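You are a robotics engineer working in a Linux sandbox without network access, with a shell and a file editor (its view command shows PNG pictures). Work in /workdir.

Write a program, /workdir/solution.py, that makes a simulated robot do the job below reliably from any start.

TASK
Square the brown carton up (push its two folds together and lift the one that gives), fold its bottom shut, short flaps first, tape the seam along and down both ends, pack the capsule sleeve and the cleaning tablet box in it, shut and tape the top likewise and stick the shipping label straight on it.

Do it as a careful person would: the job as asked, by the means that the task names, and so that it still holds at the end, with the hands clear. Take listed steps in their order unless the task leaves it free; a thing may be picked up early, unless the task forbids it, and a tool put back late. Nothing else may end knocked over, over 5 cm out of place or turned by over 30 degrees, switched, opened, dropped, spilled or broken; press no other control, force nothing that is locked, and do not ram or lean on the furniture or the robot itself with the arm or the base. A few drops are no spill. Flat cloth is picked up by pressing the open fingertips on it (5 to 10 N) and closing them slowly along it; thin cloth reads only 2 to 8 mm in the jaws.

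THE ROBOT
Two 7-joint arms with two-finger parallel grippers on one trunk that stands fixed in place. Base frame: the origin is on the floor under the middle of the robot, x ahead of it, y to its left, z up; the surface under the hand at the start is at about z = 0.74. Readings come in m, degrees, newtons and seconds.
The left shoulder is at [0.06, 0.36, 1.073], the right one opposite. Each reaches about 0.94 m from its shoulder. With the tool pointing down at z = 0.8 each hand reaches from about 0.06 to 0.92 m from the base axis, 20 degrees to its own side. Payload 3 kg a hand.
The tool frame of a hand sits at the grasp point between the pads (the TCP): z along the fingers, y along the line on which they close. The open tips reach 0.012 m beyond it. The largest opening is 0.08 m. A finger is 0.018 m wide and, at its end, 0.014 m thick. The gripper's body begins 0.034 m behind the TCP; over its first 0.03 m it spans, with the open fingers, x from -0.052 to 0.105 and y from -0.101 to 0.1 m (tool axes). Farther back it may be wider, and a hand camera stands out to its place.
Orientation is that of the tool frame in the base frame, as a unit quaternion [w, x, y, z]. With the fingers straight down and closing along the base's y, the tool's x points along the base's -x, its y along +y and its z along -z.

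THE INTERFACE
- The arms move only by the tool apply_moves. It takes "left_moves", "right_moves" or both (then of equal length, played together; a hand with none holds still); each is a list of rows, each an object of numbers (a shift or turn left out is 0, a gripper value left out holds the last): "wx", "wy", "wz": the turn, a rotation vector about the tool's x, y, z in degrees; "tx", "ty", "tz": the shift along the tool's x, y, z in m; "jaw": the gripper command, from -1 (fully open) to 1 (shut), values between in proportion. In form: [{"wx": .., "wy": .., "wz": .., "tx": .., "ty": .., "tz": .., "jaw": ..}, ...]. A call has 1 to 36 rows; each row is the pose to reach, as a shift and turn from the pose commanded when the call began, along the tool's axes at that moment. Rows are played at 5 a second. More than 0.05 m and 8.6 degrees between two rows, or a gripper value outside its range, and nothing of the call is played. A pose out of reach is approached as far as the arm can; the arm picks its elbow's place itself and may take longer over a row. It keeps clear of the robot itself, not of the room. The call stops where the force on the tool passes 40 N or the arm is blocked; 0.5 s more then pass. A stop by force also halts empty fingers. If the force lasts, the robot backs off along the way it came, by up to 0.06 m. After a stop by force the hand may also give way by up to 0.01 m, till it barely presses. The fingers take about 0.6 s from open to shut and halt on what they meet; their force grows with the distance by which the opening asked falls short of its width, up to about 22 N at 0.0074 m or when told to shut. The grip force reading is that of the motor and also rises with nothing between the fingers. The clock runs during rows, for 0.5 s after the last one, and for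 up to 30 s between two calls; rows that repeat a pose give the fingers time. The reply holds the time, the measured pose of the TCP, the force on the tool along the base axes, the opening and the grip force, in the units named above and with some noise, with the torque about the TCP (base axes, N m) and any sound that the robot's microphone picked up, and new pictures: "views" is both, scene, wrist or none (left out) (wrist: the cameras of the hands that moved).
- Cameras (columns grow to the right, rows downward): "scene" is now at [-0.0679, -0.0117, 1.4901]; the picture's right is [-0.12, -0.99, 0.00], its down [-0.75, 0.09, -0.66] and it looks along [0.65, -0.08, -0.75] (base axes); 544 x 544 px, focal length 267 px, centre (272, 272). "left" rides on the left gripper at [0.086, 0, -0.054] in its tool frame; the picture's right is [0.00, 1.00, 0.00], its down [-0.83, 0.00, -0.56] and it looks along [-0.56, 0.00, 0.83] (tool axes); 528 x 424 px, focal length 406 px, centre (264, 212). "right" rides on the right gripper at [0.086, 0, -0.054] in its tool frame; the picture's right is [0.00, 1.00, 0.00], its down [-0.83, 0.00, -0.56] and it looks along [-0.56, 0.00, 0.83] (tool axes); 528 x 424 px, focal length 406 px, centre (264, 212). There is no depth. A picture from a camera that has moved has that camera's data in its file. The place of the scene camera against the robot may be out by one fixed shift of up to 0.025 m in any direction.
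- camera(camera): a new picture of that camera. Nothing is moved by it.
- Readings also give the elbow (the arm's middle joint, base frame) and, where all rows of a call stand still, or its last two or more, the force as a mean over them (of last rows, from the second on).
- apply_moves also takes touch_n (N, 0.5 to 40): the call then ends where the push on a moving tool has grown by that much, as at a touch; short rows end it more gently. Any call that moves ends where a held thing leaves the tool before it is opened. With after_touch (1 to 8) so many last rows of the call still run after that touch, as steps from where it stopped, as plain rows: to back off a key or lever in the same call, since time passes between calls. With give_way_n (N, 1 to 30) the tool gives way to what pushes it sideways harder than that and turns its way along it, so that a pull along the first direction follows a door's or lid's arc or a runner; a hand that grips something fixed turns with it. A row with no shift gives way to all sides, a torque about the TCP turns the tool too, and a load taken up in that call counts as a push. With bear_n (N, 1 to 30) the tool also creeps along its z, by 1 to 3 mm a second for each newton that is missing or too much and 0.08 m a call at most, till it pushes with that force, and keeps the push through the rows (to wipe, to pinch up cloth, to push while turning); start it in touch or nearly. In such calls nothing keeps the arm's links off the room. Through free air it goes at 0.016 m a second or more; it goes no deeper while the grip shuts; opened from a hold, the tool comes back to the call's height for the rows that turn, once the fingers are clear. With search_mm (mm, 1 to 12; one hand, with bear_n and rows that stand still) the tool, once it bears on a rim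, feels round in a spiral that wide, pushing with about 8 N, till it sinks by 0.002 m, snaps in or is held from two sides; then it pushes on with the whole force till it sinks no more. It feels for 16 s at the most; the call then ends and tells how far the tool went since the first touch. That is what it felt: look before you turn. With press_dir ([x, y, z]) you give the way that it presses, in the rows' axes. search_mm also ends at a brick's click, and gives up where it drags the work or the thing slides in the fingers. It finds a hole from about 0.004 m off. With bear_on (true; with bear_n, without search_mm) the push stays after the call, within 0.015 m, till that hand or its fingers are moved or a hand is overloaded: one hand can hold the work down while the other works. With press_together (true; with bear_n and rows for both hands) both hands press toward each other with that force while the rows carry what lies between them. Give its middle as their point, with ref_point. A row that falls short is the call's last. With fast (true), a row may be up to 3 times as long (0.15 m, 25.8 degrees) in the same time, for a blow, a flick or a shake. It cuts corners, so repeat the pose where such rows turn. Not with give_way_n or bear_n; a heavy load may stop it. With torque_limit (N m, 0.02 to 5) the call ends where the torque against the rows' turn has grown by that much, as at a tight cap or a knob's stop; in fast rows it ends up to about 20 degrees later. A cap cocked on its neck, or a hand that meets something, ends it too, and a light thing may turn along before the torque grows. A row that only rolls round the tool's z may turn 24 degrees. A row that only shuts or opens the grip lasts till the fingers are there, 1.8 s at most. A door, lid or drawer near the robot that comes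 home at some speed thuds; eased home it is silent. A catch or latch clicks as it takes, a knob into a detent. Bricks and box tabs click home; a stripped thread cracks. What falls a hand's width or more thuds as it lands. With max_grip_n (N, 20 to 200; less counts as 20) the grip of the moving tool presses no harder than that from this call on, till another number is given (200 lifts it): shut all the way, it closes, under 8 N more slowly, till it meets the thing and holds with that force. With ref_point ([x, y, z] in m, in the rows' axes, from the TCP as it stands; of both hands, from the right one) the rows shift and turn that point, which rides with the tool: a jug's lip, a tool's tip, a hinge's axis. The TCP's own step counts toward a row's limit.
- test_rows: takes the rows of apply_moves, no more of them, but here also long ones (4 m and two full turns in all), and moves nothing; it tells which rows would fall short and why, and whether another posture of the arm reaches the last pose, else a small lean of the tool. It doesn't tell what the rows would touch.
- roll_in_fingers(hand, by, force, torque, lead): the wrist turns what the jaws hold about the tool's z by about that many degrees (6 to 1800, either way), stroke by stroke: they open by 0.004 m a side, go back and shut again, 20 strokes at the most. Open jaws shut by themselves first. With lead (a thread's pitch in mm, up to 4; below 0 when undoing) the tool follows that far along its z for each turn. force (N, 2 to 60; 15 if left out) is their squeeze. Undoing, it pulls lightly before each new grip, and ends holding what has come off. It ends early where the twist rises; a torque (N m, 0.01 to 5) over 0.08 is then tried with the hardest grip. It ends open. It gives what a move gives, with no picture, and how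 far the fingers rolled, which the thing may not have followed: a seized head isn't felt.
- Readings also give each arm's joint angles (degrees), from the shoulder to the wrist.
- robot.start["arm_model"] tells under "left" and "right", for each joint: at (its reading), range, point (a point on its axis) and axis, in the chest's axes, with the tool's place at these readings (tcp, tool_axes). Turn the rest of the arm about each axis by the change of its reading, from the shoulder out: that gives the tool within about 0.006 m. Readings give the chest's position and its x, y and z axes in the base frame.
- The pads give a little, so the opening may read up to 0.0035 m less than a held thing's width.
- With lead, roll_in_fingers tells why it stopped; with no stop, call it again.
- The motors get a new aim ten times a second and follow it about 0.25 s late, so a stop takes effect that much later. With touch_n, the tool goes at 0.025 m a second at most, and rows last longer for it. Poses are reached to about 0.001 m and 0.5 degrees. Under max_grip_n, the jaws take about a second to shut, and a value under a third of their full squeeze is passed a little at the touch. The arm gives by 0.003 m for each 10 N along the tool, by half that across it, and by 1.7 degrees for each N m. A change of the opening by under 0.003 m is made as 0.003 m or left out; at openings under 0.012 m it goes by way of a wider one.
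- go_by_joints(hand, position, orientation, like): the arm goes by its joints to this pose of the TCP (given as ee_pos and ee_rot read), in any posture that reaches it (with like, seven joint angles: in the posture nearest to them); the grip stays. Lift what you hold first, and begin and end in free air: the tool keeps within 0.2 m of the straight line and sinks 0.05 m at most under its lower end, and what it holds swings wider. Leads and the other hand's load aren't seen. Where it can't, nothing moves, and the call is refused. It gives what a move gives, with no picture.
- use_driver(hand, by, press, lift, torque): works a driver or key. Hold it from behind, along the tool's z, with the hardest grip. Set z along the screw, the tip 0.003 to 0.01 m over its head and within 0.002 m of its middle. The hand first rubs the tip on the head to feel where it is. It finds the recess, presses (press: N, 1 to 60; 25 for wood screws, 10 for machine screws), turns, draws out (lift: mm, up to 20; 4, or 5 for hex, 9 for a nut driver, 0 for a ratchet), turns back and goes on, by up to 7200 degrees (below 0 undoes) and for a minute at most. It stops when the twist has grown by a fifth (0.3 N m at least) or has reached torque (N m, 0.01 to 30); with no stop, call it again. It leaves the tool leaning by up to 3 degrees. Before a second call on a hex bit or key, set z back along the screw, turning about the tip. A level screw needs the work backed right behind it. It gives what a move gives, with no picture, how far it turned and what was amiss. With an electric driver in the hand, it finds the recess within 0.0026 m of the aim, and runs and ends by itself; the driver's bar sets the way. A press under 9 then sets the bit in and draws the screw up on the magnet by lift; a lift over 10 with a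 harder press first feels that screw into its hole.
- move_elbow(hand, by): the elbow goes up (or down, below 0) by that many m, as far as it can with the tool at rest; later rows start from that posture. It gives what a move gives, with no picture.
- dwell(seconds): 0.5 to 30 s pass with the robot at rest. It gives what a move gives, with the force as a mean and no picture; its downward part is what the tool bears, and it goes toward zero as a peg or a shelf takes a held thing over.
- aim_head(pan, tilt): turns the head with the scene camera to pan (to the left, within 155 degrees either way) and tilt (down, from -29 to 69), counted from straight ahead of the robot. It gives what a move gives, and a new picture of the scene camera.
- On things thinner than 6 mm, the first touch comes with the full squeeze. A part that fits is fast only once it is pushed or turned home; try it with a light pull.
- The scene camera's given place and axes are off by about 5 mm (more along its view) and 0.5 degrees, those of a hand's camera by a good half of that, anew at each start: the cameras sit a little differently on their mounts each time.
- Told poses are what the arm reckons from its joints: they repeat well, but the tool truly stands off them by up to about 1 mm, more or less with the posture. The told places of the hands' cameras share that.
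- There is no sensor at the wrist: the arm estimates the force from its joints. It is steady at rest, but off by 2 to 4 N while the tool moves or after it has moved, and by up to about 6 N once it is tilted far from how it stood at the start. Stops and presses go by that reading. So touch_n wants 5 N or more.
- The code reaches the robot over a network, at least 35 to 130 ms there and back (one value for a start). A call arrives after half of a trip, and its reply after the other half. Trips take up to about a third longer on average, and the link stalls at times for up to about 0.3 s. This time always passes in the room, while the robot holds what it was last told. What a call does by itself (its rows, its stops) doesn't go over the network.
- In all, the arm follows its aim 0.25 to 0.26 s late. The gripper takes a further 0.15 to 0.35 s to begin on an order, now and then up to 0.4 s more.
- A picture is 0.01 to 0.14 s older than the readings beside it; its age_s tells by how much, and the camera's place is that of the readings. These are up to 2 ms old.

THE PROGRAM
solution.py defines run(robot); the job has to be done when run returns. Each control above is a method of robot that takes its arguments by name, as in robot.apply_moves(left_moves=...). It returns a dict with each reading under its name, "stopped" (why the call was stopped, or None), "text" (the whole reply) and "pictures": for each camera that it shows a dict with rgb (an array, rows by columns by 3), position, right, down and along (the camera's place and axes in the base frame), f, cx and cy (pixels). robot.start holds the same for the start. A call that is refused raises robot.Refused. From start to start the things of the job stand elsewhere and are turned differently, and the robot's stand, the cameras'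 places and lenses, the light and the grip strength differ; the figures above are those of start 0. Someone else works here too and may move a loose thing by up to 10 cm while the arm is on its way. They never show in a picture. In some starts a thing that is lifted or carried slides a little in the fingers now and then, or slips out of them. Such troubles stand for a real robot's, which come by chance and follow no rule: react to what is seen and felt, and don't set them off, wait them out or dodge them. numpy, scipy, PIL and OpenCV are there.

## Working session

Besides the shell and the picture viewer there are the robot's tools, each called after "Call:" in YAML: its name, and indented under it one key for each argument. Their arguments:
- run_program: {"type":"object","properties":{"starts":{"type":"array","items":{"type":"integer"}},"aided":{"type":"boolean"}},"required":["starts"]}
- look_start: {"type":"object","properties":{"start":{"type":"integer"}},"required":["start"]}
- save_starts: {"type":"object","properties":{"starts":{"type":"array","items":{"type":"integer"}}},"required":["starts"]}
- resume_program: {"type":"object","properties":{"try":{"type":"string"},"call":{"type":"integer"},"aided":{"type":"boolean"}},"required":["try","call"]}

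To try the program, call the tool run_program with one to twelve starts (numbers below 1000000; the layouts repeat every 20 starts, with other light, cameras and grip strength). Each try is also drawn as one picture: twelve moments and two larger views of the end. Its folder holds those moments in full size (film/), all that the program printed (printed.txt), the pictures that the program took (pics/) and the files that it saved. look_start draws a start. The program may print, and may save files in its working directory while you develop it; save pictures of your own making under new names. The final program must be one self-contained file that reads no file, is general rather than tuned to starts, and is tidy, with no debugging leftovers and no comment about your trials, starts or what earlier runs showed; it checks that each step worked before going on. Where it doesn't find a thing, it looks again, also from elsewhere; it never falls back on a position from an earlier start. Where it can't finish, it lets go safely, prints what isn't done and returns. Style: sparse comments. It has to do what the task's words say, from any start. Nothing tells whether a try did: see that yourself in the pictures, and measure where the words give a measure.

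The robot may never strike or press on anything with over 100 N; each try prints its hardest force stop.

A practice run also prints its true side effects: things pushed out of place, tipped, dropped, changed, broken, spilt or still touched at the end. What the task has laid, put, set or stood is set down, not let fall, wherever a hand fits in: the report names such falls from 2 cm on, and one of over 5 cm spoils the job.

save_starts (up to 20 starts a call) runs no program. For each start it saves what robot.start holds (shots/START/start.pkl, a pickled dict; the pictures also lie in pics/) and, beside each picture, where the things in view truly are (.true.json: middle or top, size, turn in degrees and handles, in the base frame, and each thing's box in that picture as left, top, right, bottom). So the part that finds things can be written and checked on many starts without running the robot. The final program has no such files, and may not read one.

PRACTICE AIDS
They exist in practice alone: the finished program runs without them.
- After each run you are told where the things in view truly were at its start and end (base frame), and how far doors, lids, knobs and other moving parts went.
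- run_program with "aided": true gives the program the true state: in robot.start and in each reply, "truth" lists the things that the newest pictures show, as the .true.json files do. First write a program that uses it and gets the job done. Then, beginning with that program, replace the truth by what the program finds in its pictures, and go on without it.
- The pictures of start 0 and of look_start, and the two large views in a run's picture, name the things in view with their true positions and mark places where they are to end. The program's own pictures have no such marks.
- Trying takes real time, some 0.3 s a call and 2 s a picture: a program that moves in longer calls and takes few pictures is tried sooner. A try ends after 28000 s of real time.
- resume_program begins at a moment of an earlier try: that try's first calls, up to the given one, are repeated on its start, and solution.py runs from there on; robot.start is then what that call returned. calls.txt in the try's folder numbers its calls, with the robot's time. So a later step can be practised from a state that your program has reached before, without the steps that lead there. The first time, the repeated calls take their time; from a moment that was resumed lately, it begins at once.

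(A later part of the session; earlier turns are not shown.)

```bash
cd /workdir && cat src/c_vision.py src/d_poses.py
```

```text
CAMERA_AT = V(0.086, 0, -0.054)
CAMERA_AXES = np.array([[0, 1, 0], [-0.8264, 0, -0.5631], [-0.5631, 0, 0.8264]])
# Two edges at which a finger's dark tip meets its white shank: tool frame, y from the pad.
FINGER_EDGES = np.array([[[0.009, 0.0091, 0.0093], [0.009, 0.0091, -0.0053]], [[0.009, 0.008, -0.0053], [0.0, 0.0082, -0.0053]]])


def disc(x, y, radius, zs):
    return np.array([(x + radius * np.cos(a), y + radius * np.sin(a), z) for a in np.arange(16) * np.pi / 8 for z in zs])


def flat_shape():
    return [block((-0.121, 0.121), (-0.1715, 0.1715), (TABLE, TABLE + 0.008))]


def tube_shape(lean=0.0, far=0.121):
    points = block((-0.121, far), (-HALF[1], HALF[1]), (TABLE, TABLE + 2 * HALF[0]))
    return [points + np.outer(points[:, 2] - LYING, np.tan(np.radians(lean)) * Y)]


def box_shape(z, short=90.0, long=90.0):
    """The standing carton with its middle at height z and its upper flaps folded in by these angles."""
    parts = [block((-HALF[0], HALF[0]), (-HALF[1], HALF[1]), (TABLE, z + 0.05))]
    for angle, out, reach, width, up in ((short, Y, 0.1025, 0.068, 0.0465), (long, X, 0.0725, 0.1, 0.051)):
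        a = np.radians(min(angle, 90))
        for s in (-1, 1):
            parts.append(np.array([(z + up + d * np.cos(a)) * Z + s * (reach - d * np.sin(a)) * out + w * np.cross(Z, out)
                                   for d in (0, FLAP) for w in (-width, width)]))
    return parts


def gun_shape():
    return [block((-0.058, 0.069), (-0.01, 0.01), (TABLE + 0.016, TABLE + 0.042)), disc(0.13, 0.026, 0.037, [TABLE + 0.055])]


def goods_shape(name):
    length, width, height = SIZE[name]
    return [block((-length / 2, length / 2), (-width / 2, width / 2), (TABLE, TABLE + height))]


def label_shape(z=LABEL_Z):
    return [block((-LABEL_HALF[0], LABEL_HALF[0]), (-LABEL_HALF[1], LABEL_HALF[1]), [z])]


def feeder_shape():
    return [block((-0.034, 0.086), (-0.059, 0.059), (TABLE, LABEL_Z - 0.001))] + label_shape()


def within(x, low, high, soft=0.05):
    return np.clip(0.5 + np.minimum(x - low, high - x) / (2 * soft), 0, 1)


def climb(score, start, stride, halvings):
    at, stride = np.array(start, float), np.array(stride, float)
    best = score(at)
    for _ in range(halvings):
        for _ in range(12):
            before = best
            for move in (*np.diag(stride), *np.diag(-stride)):
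                rating = score(at + move)
                if rating > best:
                    at, best = at + move, rating
            if best == before:
                break
        stride /= 2
    return at, best


def greys(picture, blur):
    return cv2.GaussianBlur(np.log(picture["rgb"].astype(np.float32).mean(2) + 8), (0, 0), blur)


def pixels_at(image, picture, rays):
    pixels = rays[..., :2] / rays[..., 2:] * picture["f"] + (picture["cx"], picture["cy"]) - 0.5
    return cv2.remap(image, np.float32(pixels), None, cv2.INTER_LINEAR, borderMode=cv2.BORDER_REPLICATE)


class Lens:
    """What is learnt about one camera: the table's tint in it, and how it sits off its told place."""

    def __init__(self):
        self.tint, self.shift, self.tilt = None, np.zeros(3), np.eye(3)

    def place(self, picture):
        told = np.array([picture["right"], picture["down"], picture["along"]], float)
        return np.array(picture["position"]) + self.shift @ told, self.tilt @ told

    def calibrate(self, pictures, gap):
        for _ in range(2):
            self.find_shift(pictures, gap)
            self.find_tilt(pictures)
        self.find_shift(pictures, gap)

    def find_shift(self, pictures, gap):
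        picture, grey = pictures[0], np.mean([greys(picture, 0.8) for picture in pictures], 0)
        edge = np.vstack([np.linspace(*ends, 16)[1:-1] for ends in FINGER_EDGES]) + gap / 2 * Y
        sides = [(np.vstack([edge + k * Y, (edge + k * Y) * (1, -1, 1)]) - CAMERA_AT) @ CAMERA_AXES.T for k in (4e-4, -4e-4)]

        def contrast(shifts):
            light, dark = (pixels_at(grey, picture, (points - np.reshape(shifts, (-1, 1, 3))) @ self.tilt.T) for points in sides)
            return np.clip(light - dark, -1, 1.2).mean(1)

        across = np.linspace(-0.007, 0.007, 29)
        shifts = block(across, across, 2 * across)
        shift, rating = climb(lambda v: contrast(v)[0], shifts[contrast(shifts).argmax()], (3e-4, 3e-4, 6e-4), 4)
        if rating > 0.4:
            self.shift = shift

    def find_tilt(self, pictures):
        """Two pictures from one place, rolled about the line of sight, agree only under the true tilt."""
        details = [greys(picture, 1.2) - greys(picture, 5) for picture in pictures]
        (eye, axes_now), across = self.place(pictures[0]), np.linspace(-0.36, 0.36, 140)
        rays = block(across, across, [1])
        rays = rays[np.hypot(*rays.T[:2]) < 0.36] @ axes_now
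        points = eye + rays * (TABLE - eye[2]) / rays[:, 2:]

        def agreement(angles):
            self.tilt = rot(X, angles[0]) @ rot(Y, angles[1])
            places = [self.place(picture) for picture in pictures]
            return np.corrcoef([pixels_at(detail, picture, (points[None] - at) @ turn.T)[0]
                                for detail, picture, (at, turn) in zip(details, pictures, places)])[0, 1]

        angles, rating = climb(agreement, (0, 0), (0.3, 0.3), 6)
        agreement(angles * (rating > 0.5))


class View:
    def __init__(self, picture, lens, edge=0.0, gap=0.08):
        self.eye, self.axes = lens.place(picture)
        self.f, self.centre = picture["f"], V(picture["cx"], picture["cy"]) - 0.5
        rgb = cv2.GaussianBlur(picture["rgb"].astype(np.float32), (0, 0), 0.7) + 4
        self.shape = rgb.shape[:2]
        tint = np.log(rgb[..., ::2] / rgb[..., 1:2])
        ground = self.on_plane(np.dstack(np.indices(self.shape)[::-1]), TABLE)
        fingers = [block((-0.011, 0.011), (s * (gap / 2 - 0.003), s * (gap / 2 + 0.024)), (0.014, -0.034)) for s in (-1, 1)]
        fingers = self.draw([self.eye + ((part - CAMERA_AT) @ CAMERA_AXES.T - lens.shift) @ self.axes for part in fingers], (0, 0, 0))
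        self.over_table = (ground[..., 0] > edge) & (fingers == 0)
        if lens.tint is None:
            sample = tint[(abs(ground[..., 0] - 0.6) < 0.22) & (abs(ground[..., 1]) < 0.6)]
            sample = sample[within(sample[:, 1] - sample[:, 0], 0.1, 0.7) > 0.5]
            lens.tint = np.median(sample, 0)
            for _ in range(3):
                lens.tint = np.median(sample[np.linalg.norm(sample - lens.tint, axis=1) < 0.1], 0)
        red, blue = np.moveaxis(tint - lens.tint, 2, 0)
        self.table = within(red, -0.17, 0.07, 0.025) * within(blue, -0.07, 0.2, 0.025)
        self.light = rgb[..., 1] / min(165, np.median(rgb[..., 1][self.table >= min(0.5, self.table.max())]))
        neutral = within(red, 0.05, 0.3, 0.025) * within(blue, -0.32, -0.05, 0.025)
        bright = within(self.light, 1.35, 9, 0.15)
        self.colours = {
            CARTON: within(red, 0.2, 0.85) * within(blue, -1.6, -0.3),
            GUN: within(red, 0.88, 3, 0.1) * within(blue, -0.62, 0.1, 0.1),
            "purple": within(red, 0.25, 2) * within(blue, 0.1, 2),
            "stripe": within(red, -3, -0.3) * within(blue, 0.1, 2),
            "grey": neutral,
            LABEL: neutral * bright}
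        glare = bright * within(red, 0.05, 0.6) * within(blue, -0.28, 2)
        self.colours[SLEEVE] = np.maximum(self.colours["purple"], glare)
        self.colours[TABLETS] = np.maximum(within(red, -3, -0.17), neutral * within(self.light, 0.55, 9, 0.1))
        scale = self.f / abs(self.eye[2] - TABLE)
        inner = ndimage.distance_transform_edt(cv2.blur(self.table, (5, 5)) < 0.5) > 0.07 * scale
        large = ndimage.distance_transform_edt(~inner) < 0.07 * scale + 2 if inner.any() else inner
        self.weights = {SLEEVE: 1 - 0.5 * glare}
        self.colours[TABLETS] = np.maximum(self.colours[TABLETS] * ~large, within(red, -3, -0.17))
        for name, size in ((SLEEVE, 0.008), (TABLETS, 0.005), (LABEL, 0.008)):
            k = int(size * scale) // 2 * 2 + 3
            self.colours[name] = cv2.morphologyEx(self.colours[name], cv2.MORPH_CLOSE, np.ones((k, k)))

    def project(self, points):
        d = (points - self.eye) @ self.axes.T
        return self.centre + self.f * d[..., :2] / np.maximum(d[..., 2:], 0.02)

    def on_plane(self, pixels, z):
        rays = (pixels - self.centre) / self.f @ self.axes[:2] + self.axes[2]
        return self.eye + rays * (z - self.eye[2]) / np.minimum(rays[..., 2:], -1e-3)

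    def sample(self, image, points):
        return cv2.remap(np.float32(image), np.float32(self.project(points)), None, cv2.INTER_LINEAR)

    def draw(self, parts, place):
        mask = np.zeros(self.shape, np.uint8)
        for part in parts:
            cv2.fillConvexPoly(mask, cv2.convexHull(np.int32(16 * self.project(placed(part, place)))), 1, shift=4)
        return mask

    def evidence(self, colour):
        """For each pixel, how much it speaks for (above 0) or against a thing of this colour being there."""
        own, weight = self.colours[colour], self.weights.get(colour, 1)
        against = 1.0 if colour == LABEL else 0.25 + 0.75 * self.table
        return cv2.GaussianBlur(np.float32((own * weight - (1 - own) * against) * self.over_table), (0, 0), 1.0)

    def fit(self, colour, shape, guesses, stride=(0.016, 0.016, 8), halvings=7, whole=True):
        """Lays the outline of shape(*rest) over that colour. Gives (x, y, yaw, *rest) and the match, at most 1."""
        evidence = self.evidence(colour)

        def score(v):
            mask = self.draw(shape(*v[3:]), v)
            return cv2.mean(evidence, mask)[0] * cv2.countNonZero(mask)

        rough = max((climb(score, guess, stride, 2) for guess in guesses), key=lambda result: result[1])[0]
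        best = climb(score, rough, np.array(stride) / 4, halvings - 2)[0]
        parts = shape(*best[3:])
        return best, self.match(colour, parts, best) * (self.share_seen(parts, best) if whole else 1)

    def match(self, colour, parts, place):
        inside, own = self.draw(parts, place), np.float32(self.colours[colour])
        rim = cv2.dilate(inside, np.ones((11, 11))) - cv2.dilate(inside, np.ones((3, 3)))
        return cv2.mean(own, inside * self.over_table)[0] * (1 - cv2.mean(own, rim * self.over_table)[0])

    def share_seen(self, parts, place):
        pixels = self.project(placed(np.vstack(parts), place))
        return np.mean(np.all((pixels > -10) & (pixels < V(*self.shape[::-1]) + 10), axis=1))

    def holds(self, name, carton):
        opening = self.draw([block((-0.07, 0.07), (-0.1, 0.1), [UPRIGHT + 0.05])], carton)
        colour = self.colours["purple"] if name == SLEEVE else self.colours["grey"] * (self.light > 0.4)
        return cv2.mean(np.float32(colour), opening)[0] > 0.045

    def table_starts(self):
        """For lines across the table, the x at which its top begins."""
        xs, ys = np.arange(0.1, 0.5, 0.002), np.arange(-0.6, 0.5, 0.02)
        points = block(xs, ys, [TABLE]).reshape(len(xs), len(ys), 3)
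        top = self.sample(self.table, points) > 0.5
        first = np.argmax(ndimage.binary_opening(top, np.ones((12, 1))), 0)
        in_sight = self.sample(np.ones(self.shape), points)[first - 4, np.arange(len(ys))] > 0.99
        return list(xs[first][in_sight & (first > 4)])

    def blobs(self, colour, z, least):
        """The middles, at height z, of the largest patches of a colour within reach."""
        mask = np.uint8((self.colours[colour] > 0.5) & self.over_table)
        _, _, stats, middles = cv2.connectedComponentsWithStats(mask)
        points = self.on_plane(middles[1:], z)
        areas = stats[1:, 4] * (np.linalg.norm(points - self.eye, axis=1) / self.f) ** 2
        good = (areas > least) & (points[:, 0] < 0.85) & (abs(points[:, 1]) < 0.65)
        return points[good][np.argsort(-areas[good])][:5]

    def search(self, name, shape):
        """Looks all over the picture for a thing. Gives the best match and its place."""
        colour, least, turns = {CARTON: (CARTON, 0.012, (-45, 0, 45)), GUN: (GUN, 0.0012, range(0, 360, 30)),
                                SLEEVE: ("purple", 0.0004, (0, 45, 90, 135)), TABLETS: ("stripe", 0.0001, (0, 45, 90, 135)),
                                LABEL: (LABEL, 0.002, (-60, 0, 60))}[name]
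        rated = [(0.0, None)]
        for middle in self.blobs(colour, np.vstack(shape())[:, 2].mean(), least):
            offset = V(0.11, 0.02, 0) * (name == GUN)
            place, match = self.fit(name, shape, [(*(middle - rot(Z, a) @ offset)[:2], a) for a in turns], halvings=6)
            place[2] = wrap(place[2], 360 if name == GUN else 180)
            if name == LABEL:
                rim = self.draw(feeder_shape(), place) - self.draw(label_shape(), place)
                match *= cv2.mean(np.float32((self.light < 1.25) & (self.colours["grey"] + (self.light < 0.45) > 0.3)), rim)[0]
            rated.append((match, place))
        return max(rated, key=lambda result: result[0])


# Poses are (position, rotation) of a hand, in the axes of the thing that they work on.
LOOKOUT = {L: (V(0.35, 0.27, 1.25), rot(Z, -12) @ rot(Y, 12) @ down()),
           R: (V(0.35, -0.39, 1.25), rot(Z, 12) @ rot(Y, 12) @ down())}
HOME = {L: (V(0.38, 0.36, 1.06), down()), R: (V(0.38, -0.46, 1.06), down())}
ASIDE = V(0.42, 0.54, 1.06), down()
GUN_GRIP, GUN_ROLLER = V(0.05, 0, 0), V(0.235, -0.033, 0)
GUN_TOOL = rot(Y, -17.5) @ down()
GUN_GRASP, GUN_LIFT = (GUN_GRIP + (TABLE + 0.029) * Z, GUN_TOOL), V(0.05, 0, 0.24)
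HOLDING_POSTURE = (52, 15, 3, 131, 5, 0, -8)


def on(place, pose):
    origin, K = axes(place)
    return origin + K @ pose[0], K @ pose[1]


def raised(pose, z):
    return V(*pose[0][:2], max(z, pose[0][2])), pose[1]


def touch(at, r, toward, gap=0.0, finger=0):
    """The pose in which the fingertips' leading corner, edge or face, seen along `toward`, lies at `at`."""
    corners = np.array([r @ V(x, side * (gap / 2 + y), 0.012) for x in (-0.009, 0.009) for y in (0, 0.014)
                        for side in (-1, 1) if side * finger >= 0])
    depth = corners @ toward
    weight = np.exp((depth - depth.max()) / 0.0007)
    lead = weight @ corners / weight.sum()
    return at - lead - toward * (depth.max() - lead @ toward), r


def view_pose(h, target, distance, lean=20):
    along = unit(V(np.tan(np.radians(lean)), -0.15 * SIDE[h], -1))
    r = frame(along, Y) @ CAMERA_AXES
    return target - distance * along - r @ CAMERA_AT, r


def rolled(pose, angle):
    """The hand turned about its camera's line of sight."""
    r = pose[1] @ rot(unit(CAMERA_AXES[2]), angle)
    return pose[0] + (pose[1] - r) @ CAMERA_AT, r


def square_pose(h, a, push=0.0, press=0.003):
    """The end walls have risen by a degrees. The left hand backs one fold, the right one hooks the other."""
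    fold, s = V(0, 0.17 - 0.06 * ramp(a, 30, 75), TABLE), np.radians(a)
    if h == L:
        tilt, away = 7 + 23 * ramp(a, 30, 70), ramp(a, 105, 130)
        r = rot(X, -tilt) @ down(-90)
        out = max(0, 0.012 - 0.08 / np.tan(np.radians(min(a, 105)))) + 0.1 * away
        up = 0.001 + 0.018 * np.sin(np.radians(tilt)) + 0.003 * ramp(a, 15, 30) + 0.12 * away
        return fold + V(0, out, up) - r @ V(-0.009, 0, 0.012), r
    tilt = 10 - 5 * ramp(a, 55, 85) - 5 * ramp(a, 100, 120)
    r = rot(X, tilt) @ down()
    along = -0.2 - 0.14 * np.cos(s) + push + (0.002 - push) * ramp(a, 5, 30)
    up = 0.0036 + 0.14 * np.sin(s) + (0.0035 - 0.046 * np.sin(np.radians(tilt)) - press) * ramp(a, 70, 95)
    return fold + V(0, along, up) - r @ V(0, -0.023, 0.012), r


# Quarter turns of the carton: its middle's height before and after, where it is clamped, the hands' first pitch.
FLIPS = ((LYING, UPSIDE_DOWN, V(-0.015, 0, 0.02), -30), (UPSIDE_DOWN, LYING, V(-0.03, 0, 0), -35),
         (LYING, UPRIGHT, V(-0.03, 0, 0.02), -50))


def flip_pose(h, flip, k, lift=0.0, out=-0.002):
    before, after, grip, pitch = flip
    s, a = SIDE[h], np.radians(90 * k)
    height = TABLE + (before - TABLE) * np.cos(a) + (after - TABLE) * np.sin(a) + lift
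    r = rot(Y, pitch + 90 * k) @ rot(X, s * 28) @ frame(-s * Y, Z) @ rot(X, -10 if h == L else 14)
    return touch(rot(Y, 90 * k) @ grip + V(0, s * (HALF[1] + out), height), r, -s * Y)


def flap_pose(hinge, inward, angle, r, reach, off, gap, finger=0):
    a = np.radians(angle)
    normal = np.sin(a) * Z - np.cos(a) * inward
    return touch(hinge + reach * (np.cos(a) * Z + np.sin(a) * inward) + (0.00175 + off) * normal, r, -normal, gap, finger)


def short_pose(z, h, a, off=0.0):
    s = SIDE[h]
    r = rot(X, -s * np.interp(a, (0, 90, 135), (35, 25, 20))) @ down()
    return flap_pose(V(-0.008, s * 0.102, z + 0.0465), -s * Y, a, r, 0.038, off, 0.08, -s)


def long_pose(z, h, a, off=0.0):
    s, lean = -SIDE[h], np.interp(a, (-65, -25, 10), (0, 15, 30))
    r, hinge = rot(Y, s * lean) @ down(90 + 90 * s), V(s * 0.072, 0, z + 0.051)
    if a < -lean:
        return hinge + FLAP * rot(Y, -s * a) @ Z + r @ V(0.0105 + off, 0, 0.001), r
    return flap_pose(hinge, -s * X, a, r, np.interp(a, (40, 70), (0.058, 0.042)), off, 0.06)


def spread_pose(z, h, a, off=0.0):
    s = -SIDE[h]
    r = rot(Y, s * np.interp(a, (30, 90), (30, 18))) @ down(90 + 90 * s)
    off += 0.013 * np.tan(np.radians(max(0, 30 - a)))
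    return flap_pose(V(s * 0.072, 0, z + 0.051), s * X, a, r, np.interp(a, (30, 70), (0.058, 0.05)), off, 0.06)


def hold_pose(z, along, up):
    return touch(V(0, along, z + HALF[2] + up), rot(Z, -45) @ rot(Y, -28) @ down(), -Z, 0.06)


def gun_pose(z, along, up, pitch=-85):
    """The roller's axis lies over the seam at y = along, `up` above the carton's top."""
    x = rot(X, -pitch) @ -Y
    gun = np.column_stack([x, np.cross(X, x), X])
    return V(0, along, z + HALF[2] + up) + gun @ (GUN_GRIP - GUN_ROLLER), gun @ GUN_TOOL


def gun_detour(z):
    """From the right, behind the hand that holds the flaps, to the left end wall."""
    ways = [(V(x, y, 1.065), rot(Y, a) @ GUN_TOOL) for x, y, a in ((0.12, -0.28, 45), (0.11, 0.07, 45), (0.06, 0.16, 62))]
    return ways + [gun_pose(z, 0.15, 0), gun_pose(z, 0.138, -0.05)]


def grasp_pose(name, lean=28, roll=0):
    """Near the thing's rear end and leaning back from the rest of it, or more upright and nearer its middle."""
    length, _, height = SIZE[name]
    at = V((0.016 - length / 2) * lean / 28, 0, TABLE + height / 2) + rot(X, roll) @ Z * (height / 2 - 0.004)
    return at, rot(X, roll) @ rot(Y, -lean) @ down(180)


def pack_pose(side, end, z):
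    return V(side * 0.023, -end * 0.035, z), rot(Y, -side * 6) @ down(-90 * end)


def pinch_pose(h, swing, at, pitch=45):
    """Fingers one above the other, pitched down along x and swung to their arm's side, with their tips at `at`."""
    r = frame(rot(Y, pitch) @ X, -SIDE[h] * Y) @ rot(Y, swing)
    return at - 0.012 * r[:, 2], r


def peel_poses(h, swing, label, pitch):
    """Up to the label's free end, bending it up as the fingers close, and off the feeder."""
    bent = [pinch_pose(h, swing, V(-0.019, 0, LABEL_Z + 0.005 * k) - (0.02 + 1e-4 * swing) * rot(Y, k * pitch) @ X, pitch)
            for k in np.linspace(0, 1, 8)]
    before = [shifted(bent[0], up * Z - 0.04 * rot(Y, pitch) @ X) for up in (0.04, 0)]
    return [on(label, pose) for pose in before + bent + [shifted(bent[-1], V(-0.03, 0, up)) for up in (0.06, 0.16)]]


def lay_poses(h, swing, carton):
    """The label's loose end touches down, the rest is drawn out flat, and the fingers slide off it."""
    far_end = (LABEL_ACROSS, -SIDE[h] * LABEL_HALF[0], -90 * SIDE[h])
    tips = ((0.06, 0.15), (0.058, 0.085), (0.063, 0.075), (0.078, 0.055), (0.088, 0.035), (0.09, 0.02), (0.12, 0.02), (0.14, 0.12))
    return [on(carton, on(far_end, pinch_pose(h, swing, V(-back, 0, UPRIGHT + HALF[2] + up)))) for back, up in tips]


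def dab_pose(h, along, up):
    s = SIDE[h]
    return touch(V(LABEL_ACROSS, s * along, UPRIGHT + HALF[2] + up), rot(X, -22 * s) @ down(-90 * s), -Z, 0.03)
```

```bash
cd /workdir && cat src/e_plan.py
```

```text
HAND_POINTS = np.vstack([block((-0.022, 0.022), np.linspace(-0.1, 0.1, 7), (-0.036, -0.07, -0.11)),
                         block((0.05, 0.08, 0.108), (-0.013, 0.013), (-0.05, -0.082)),
                         block([-0.052], (-0.016, 0.016), (-0.043, -0.08)), disc(0, 0, 0.05, (-0.15, -0.22))[::3]])
CARRY = 0.12
CORNER, CELL, CELLS = V(0.15, -0.75, TABLE), 0.01, (80, 140, 32)
GRID = CORNER + CELL * np.moveaxis(np.indices(CELLS), 0, -1)
BODIES = {GUN: [block((-0.06, 0.09), (-0.012, 0.015), (TABLE, TABLE + 0.045)), disc(0.13, 0.026, 0.054, (TABLE, TABLE + 0.058)),
                block((0.17, 0.247), (-0.045, -0.005), (TABLE, TABLE + 0.058))],
          LABEL: feeder_shape(), CARTON: flat_shape(), **{name: goods_shape(name) for name in SIZE}}


def hand_points(poses, gap=0.0):
    points = np.vstack([HAND_POINTS, block((-0.009, 0.009), (-gap / 2 - 0.014, gap / 2 + 0.014), (0.012, -0.015))])
    return np.vstack([p + points @ r.T for p, r in poses])


def filled(corners, step=0.04):
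    low, high = corners.min(0), corners.max(0)
    return block(*(np.linspace(a, b, int((b - a) / step) + 2) for a, b in zip(low, high)))


def solid(parts, place):
    taken = np.zeros(CELLS, bool)
    for part in parts:
        outline, foot = np.int32(16 * (placed(part, place) - CORNER)[:, 1::-1] / CELL), np.zeros(CELLS[:2], np.uint8)
        cv2.fillConvexPoly(foot, cv2.convexHull(outline), 1, shift=4)
        taken |= (foot[..., None] > 0) & (GRID[..., 2] <= part[:, 2].max())
    return taken


def traced(points):
    taken, cells = np.zeros(CELLS, bool), np.int32(np.round((points - CORNER) / CELL))
    taken[tuple(cells[np.all((cells >= 0) & (cells < CELLS), axis=1)].T)] = True
    return taken


class Room:
    """Tells how far points keep from the cells that are taken."""

    def __init__(self, *taken):
        taken = np.any(taken, axis=0)
        self.distance = CELL * (ndimage.distance_transform_edt(~taken) - ndimage.distance_transform_edt(taken))

    def clearance(self, points):
        return ndimage.map_coordinates(self.distance, ((points - CORNER) / CELL).T, order=1, mode="nearest").min()


def clutter(views, places):
    """The cells taken by things that are not part of the job. These are taken to rise backward from their foot."""
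    ground, bare, covered = GRID[:, :, 0], np.zeros(CELLS[:2], bool), np.zeros(CELLS[:2], bool)
    for view in views:
        known = np.any([view.draw(BODIES[name], place) for name, place in places.items()], axis=0)
        in_sight = (cv2.dilate(np.uint8(known), np.ones((15, 15))) == 0) & view.over_table
        bare |= view.sample(view.table * view.over_table, ground) > 0.5
        covered |= view.sample(in_sight, ground) > 0.99
    covered = ndimage.binary_closing(ndimage.binary_opening(covered & ~bare, np.ones((2, 2))), np.ones((1, 19))) & ~bare
    height = np.zeros(CELLS[:2])
    for i in range(1, CELLS[0]):
        height[i] = covered[i] * np.clip(height[i - 1] + 1.9 * CELL, 0.025, 0.27)
    return covered[..., None] & (GRID[..., 2] - TABLE <= height[..., None])


def lying_place(bench):
    return V(bench[0] + 0.025, bench[1], 0)


def squaring_sweep(flat):
    hands = hand_points([square_pose(h, a, -0.012 * (a < 5)) for h in HANDS for a in (2, 20, 45, 70, 105)], 0.02)
    return placed(np.vstack([hands, filled(block((-0.121, 0.121), (-0.17, 0.17), [TABLE + 0.005]))]), flat)


def flip_sweep(flip):
    """The points that the hands and the carton take up in a quarter turn, for several shares of it."""
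    before, after = flip[:2]
    body = filled(block((-0.121, 0.121), (-HALF[1], HALF[1]), (-0.07, 0.07)), 0.07)
    if before != LYING:
        body = body[body[:, 0] > -0.07] @ rot(Y, 90).T
    elif after == UPRIGHT:
        body = body[body[:, 0] < 0.07]
    sweep = {}
    for k in (0, 0.3, 0.7, 1):
        poses = [flip_pose(h, flip, k, 0.01 * (0 < k < 1), out) for h in HANDS for out in ([0] if 0 < k < 1 else (0, 0.022))]
        height = TABLE + (before - TABLE) * np.cos(k * np.pi / 2) + (after - TABLE) * np.sin(k * np.pi / 2)
        sweep[k] = np.vstack([hand_points(poses), body @ rot(Y, 90 * k).T + height * Z])
    return sweep


FLIP_SWEEPS = [flip_sweep(flip) for flip in FLIPS]
BENCH_SWEEP = np.vstack([
    hand_points([short_pose(UPRIGHT, h, a, 0.015 * (a == 0)) for h in HANDS for a in (0, 60, 100, 139)], 0.08),
    hand_points([long_pose(UPRIGHT, h, a) for h in HANDS for a in (-80, -10, 30, 92)], 0.06),
    hand_points([spread_pose(UPRIGHT, h, a) for h in HANDS for a in (60, 115)], 0.06),
    hand_points([hold_pose(UPRIGHT, y, 0) for y in (-0.053, 0.04)] + [gun_pose(UPRIGHT, 0.138, -0.05)]),
    filled(block((-0.03, 0.03), (0.1, 0.18), (UPRIGHT - 0.01, UPRIGHT + 0.05)))])
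OPEN_CARTON = [block((-0.14, 0.14), (-HALF[1], HALF[1]), (TABLE, UPRIGHT + 0.09)),
               block((-HALF[0], HALF[0]), (-0.11, 0.11), (TABLE, UPRIGHT + 0.12))]


def turning_sweep(number, start, end):
    return np.vstack([placed(points, part_way(start, end, k)) for k, points in FLIP_SWEEPS[number].items()])


def bench_sweep(bench):
    lying = lying_place(bench)
    return np.vstack([placed(BENCH_SWEEP, bench), turning_sweep(1, bench, lying), turning_sweep(2, lying, bench)])


def opening_sweep(start, flat, bench):
    outline = filled(block((-0.121, 0.121), (-0.17, 0.17), [TABLE + 0.005]))
    slide = [placed(outline, part_way(start, flat, k)) for k in (0.5, 0.75)] if np.any(start != flat) else []
    return np.vstack([squaring_sweep(flat), turning_sweep(0, flat, bench), *slide])


def lack(room, points, wanted=0.025):
    return max(0.0, wanted - room.clearance(points))


def choose_bench(fixed, goods, edge):
    """Where the carton stands to be shut: the right arm must reach behind its left end, and not be folded up."""
    def cost(bench):
        x, y, yaw = bench
        sweep = bench_sweep(bench)
        stretch = max(0, x - 0.43 + 0.7 * (y + 0.085))
        return (lack(fixed, sweep) + 0.1 * lack(goods, sweep) + 0.6 * stretch + 0.3 * max(0, 0.43 - x)
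                + max(0, edge + 0.095 - x) + 0.0004 * abs(yaw + 2) + 0.02 * abs(y + 0.1))

    return min(block(np.arange(0.42, 0.47, 0.005), np.arange(-0.17, -0.045, 0.01), (-8, -5, -2, 1, 4)), key=cost)


def choose_flat(fixed, goods, edge, start, bench):
    """Where the flat carton is squared up: where it lies, if there is room and the elbows allow it."""
    def cost(flat):
        x, y, yaw = flat
        sweep = opening_sweep(start, flat, bench)
        folded = max(0, 0.405 + 0.0045 * abs(yaw - 2 + 40 * min(0, y)) - x)
        overhang = max(0, edge + 0.085 + 0.0017 * abs(yaw) - x)
        moved = 0.003 * np.any(flat != start) + 0.02 * np.linalg.norm((flat - start) * (1, 1, 0.002))
        return lack(fixed, sweep) + 0.1 * lack(goods, sweep, 0.015) + 0.3 * folded + overhang + 0.3 * max(0, y - 0.04) + moved

    return min([start, *block(np.arange(0.4, 0.505, 0.015), np.arange(-0.18, 0.07, 0.015), range(-15, 21, 5))], key=cost)


def grasp_points(name, lean=28, roll=0):
    pose = grasp_pose(name, lean, roll)
    return hand_points([pose, shifted(pose, 0.05 * Z)], SIZE[name][1] + 0.022)


Way = collections.namedtuple("Way", "cramped hand end lean roll onward goal")


def grasps(name, place, room, leans=(28,)):
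    """The ways to take a thing, the roomiest first. `end` is its place as seen from the end that is held."""
    ways = []
    for h, end, lean, roll in itertools.product(HANDS, (place, place + V(0, 0, 180)), leans, (0, 14, -14)):
        cramped = 2 * lack(room, placed(grasp_points(name, lean, roll), end), 0.02) + 0.02 * max(0, SIDE[h] * (MIDDLE - end[1]))
        ways.append(Way(cramped + 0.0005 * abs(roll) + 0.00005 * abs(lean), h, end, lean, roll, [], None))
    return sorted(ways, key=lambda way: way.cramped)


def bearing(h, place):
    """How far a thing is from a shoulder, and by how much it is turned from pointing at it."""
    dx, dy = 0.06 - place[0], 0.36 * SIDE[h] - place[1]
    return np.hypot(dx, dy), wrap(place[2] - np.degrees(np.arctan2(dy, dx)))


def carried(h, a, b, k):
    """The place of a thing on its way from a to b, turning the way round that the wrist can go."""
    place = part_way(a, b, k)
    place[2] += part_way(bearing(h, a)[1], bearing(h, b)[1], k) - bearing(h, place)[1]
    return place


def packings(name, start, room, carton):
    for way in grasps(name, start, room):
        goals = {heading: carton + V(0, 0, 90 * heading) for heading in (-1, 1)}
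        for heading, goal in sorted(goals.items(), key=lambda item: abs(bearing(way.hand, item[1])[1])):
            over = [levelled(on(carried(way.hand, way.end, goal, k), grasp_pose(name))) for k in (0, 0.5)]
            inside = [on(carton, pack_pose(1 if name == SLEEVE else -1, heading, z)) for z in (1.03, 0.87, 0.817)]
            yield way._replace(onward=over + inside)


def parkings(name, start, now, later, swept, edge):
    """Ways to set a thing down clear of the carton's path, where it can be taken again."""
    body, hand, upright = filled(BODIES[name][0], 0.03), grasp_points(name), grasp_points(name, 0)
    ways, takes = [], grasps(name, start, now, (0, 14, -14, 28))
    for h in HANDS:
        spots = []
        for place in block(np.arange(0.28, 0.72, 0.02), MIDDLE + SIDE[h] * np.arange(-0.1, 0.51, 0.02), range(-180, 180, 30)):
            (reach, turn), points = bearing(h, place), placed(body, place)
            stretch = reach + 0.17 * np.cos(np.radians(turn))
            if reach > 0.28 and stretch < 0.73 and abs(turn) < 95 and points[:, 0].min() > edge + 0.015 and now.clearance(points) > 0.01:
                cramped = 2 * lack(swept, points, 0.03) + lack(now, points) + lack(later, placed(hand, place), 0.03)
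                spots.append((cramped + lack(now, placed(upright, place), 0.02) + 0.03 * max(0, reach - 0.55), place))
        for (cost, place), way in itertools.product(sorted(spots, key=lambda spot: spot[0])[:100], takes):
            if way.hand == h:
                effort = np.linalg.norm(wrap(place - way.end) * (0.005, 0.005, 3e-5))
                ways.append(way._replace(cramped=way.cramped + cost + effort, goal=place))
    for way in sorted(ways, key=lambda way: way.cramped):
        places, load = [carried(way.hand, way.end, way.goal, k) for k in steps(0, 1, 0.125)], np.vstack([grasp_points(name, way.lean), body])
        if min(now.clearance(placed(load + CARRY * Z, place)) for place in places) > 0.015 and now.clearance(placed(load, way.goal)) > 0.008:
            *over, pose = [on(place, grasp_pose(name, way.lean)) for place in (*places[1::2], way.goal)]
            yield way._replace(onward=[*(shifted(p, CARRY * Z) for p in over), pose, levelled(pose)])


def taking_poses(name, way):
    return on(way.end, grasp_pose(name, way.lean, way.roll)), shifted(on(way.end, grasp_pose(name, way.lean)), CARRY * Z)


def first_in_reach(name, ways, arms):
    tried = collections.Counter()
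    for way in ways:
        kind, arm = (way.hand, way.end[2], way.lean, way.roll), arms[way.hand]
        pose, lifted = taking_poses(name, way)
        if not tried[kind] and arm.posture([levelled(pose), pose, lifted])[1] < 4:
            tried[kind] = 99
        tried[kind] += 1
        if tried[kind] < 4 and arm.posture([levelled(pose), pose, lifted, *way.onward])[1] > 4:
            return way


def choose_peeling(label, carton, room, arms, blocked):
    """The hand that takes the label, its swing and its pitch."""
    def rating(way):
        h, swing, pitch = way
        peel = peel_poses(h, swing, label, pitch)
        margin = min(arms[h].posture(poses)[1] for poses in ([levelled(peel[0]), *peel], lay_poses(h, swing, carton)))
        by_other_arm = swing == 0 and bearing(OTHER[h], peel[0][0] - 0.25 * peel[0][1][:, 2])[0] < 0.25
        cramped = lack(room, hand_points(peel[1:3] + peel[-3:-2], 0.045), 0.02)
        return min(margin, 15) - 0.1 * swing - 15 * by_other_arm - 1500 * cramped - 50 * (way in blocked)

    return max(((h, *angles) for h in (R, L) for angles in ((0, 45), (25, 58))), key=rating)
```

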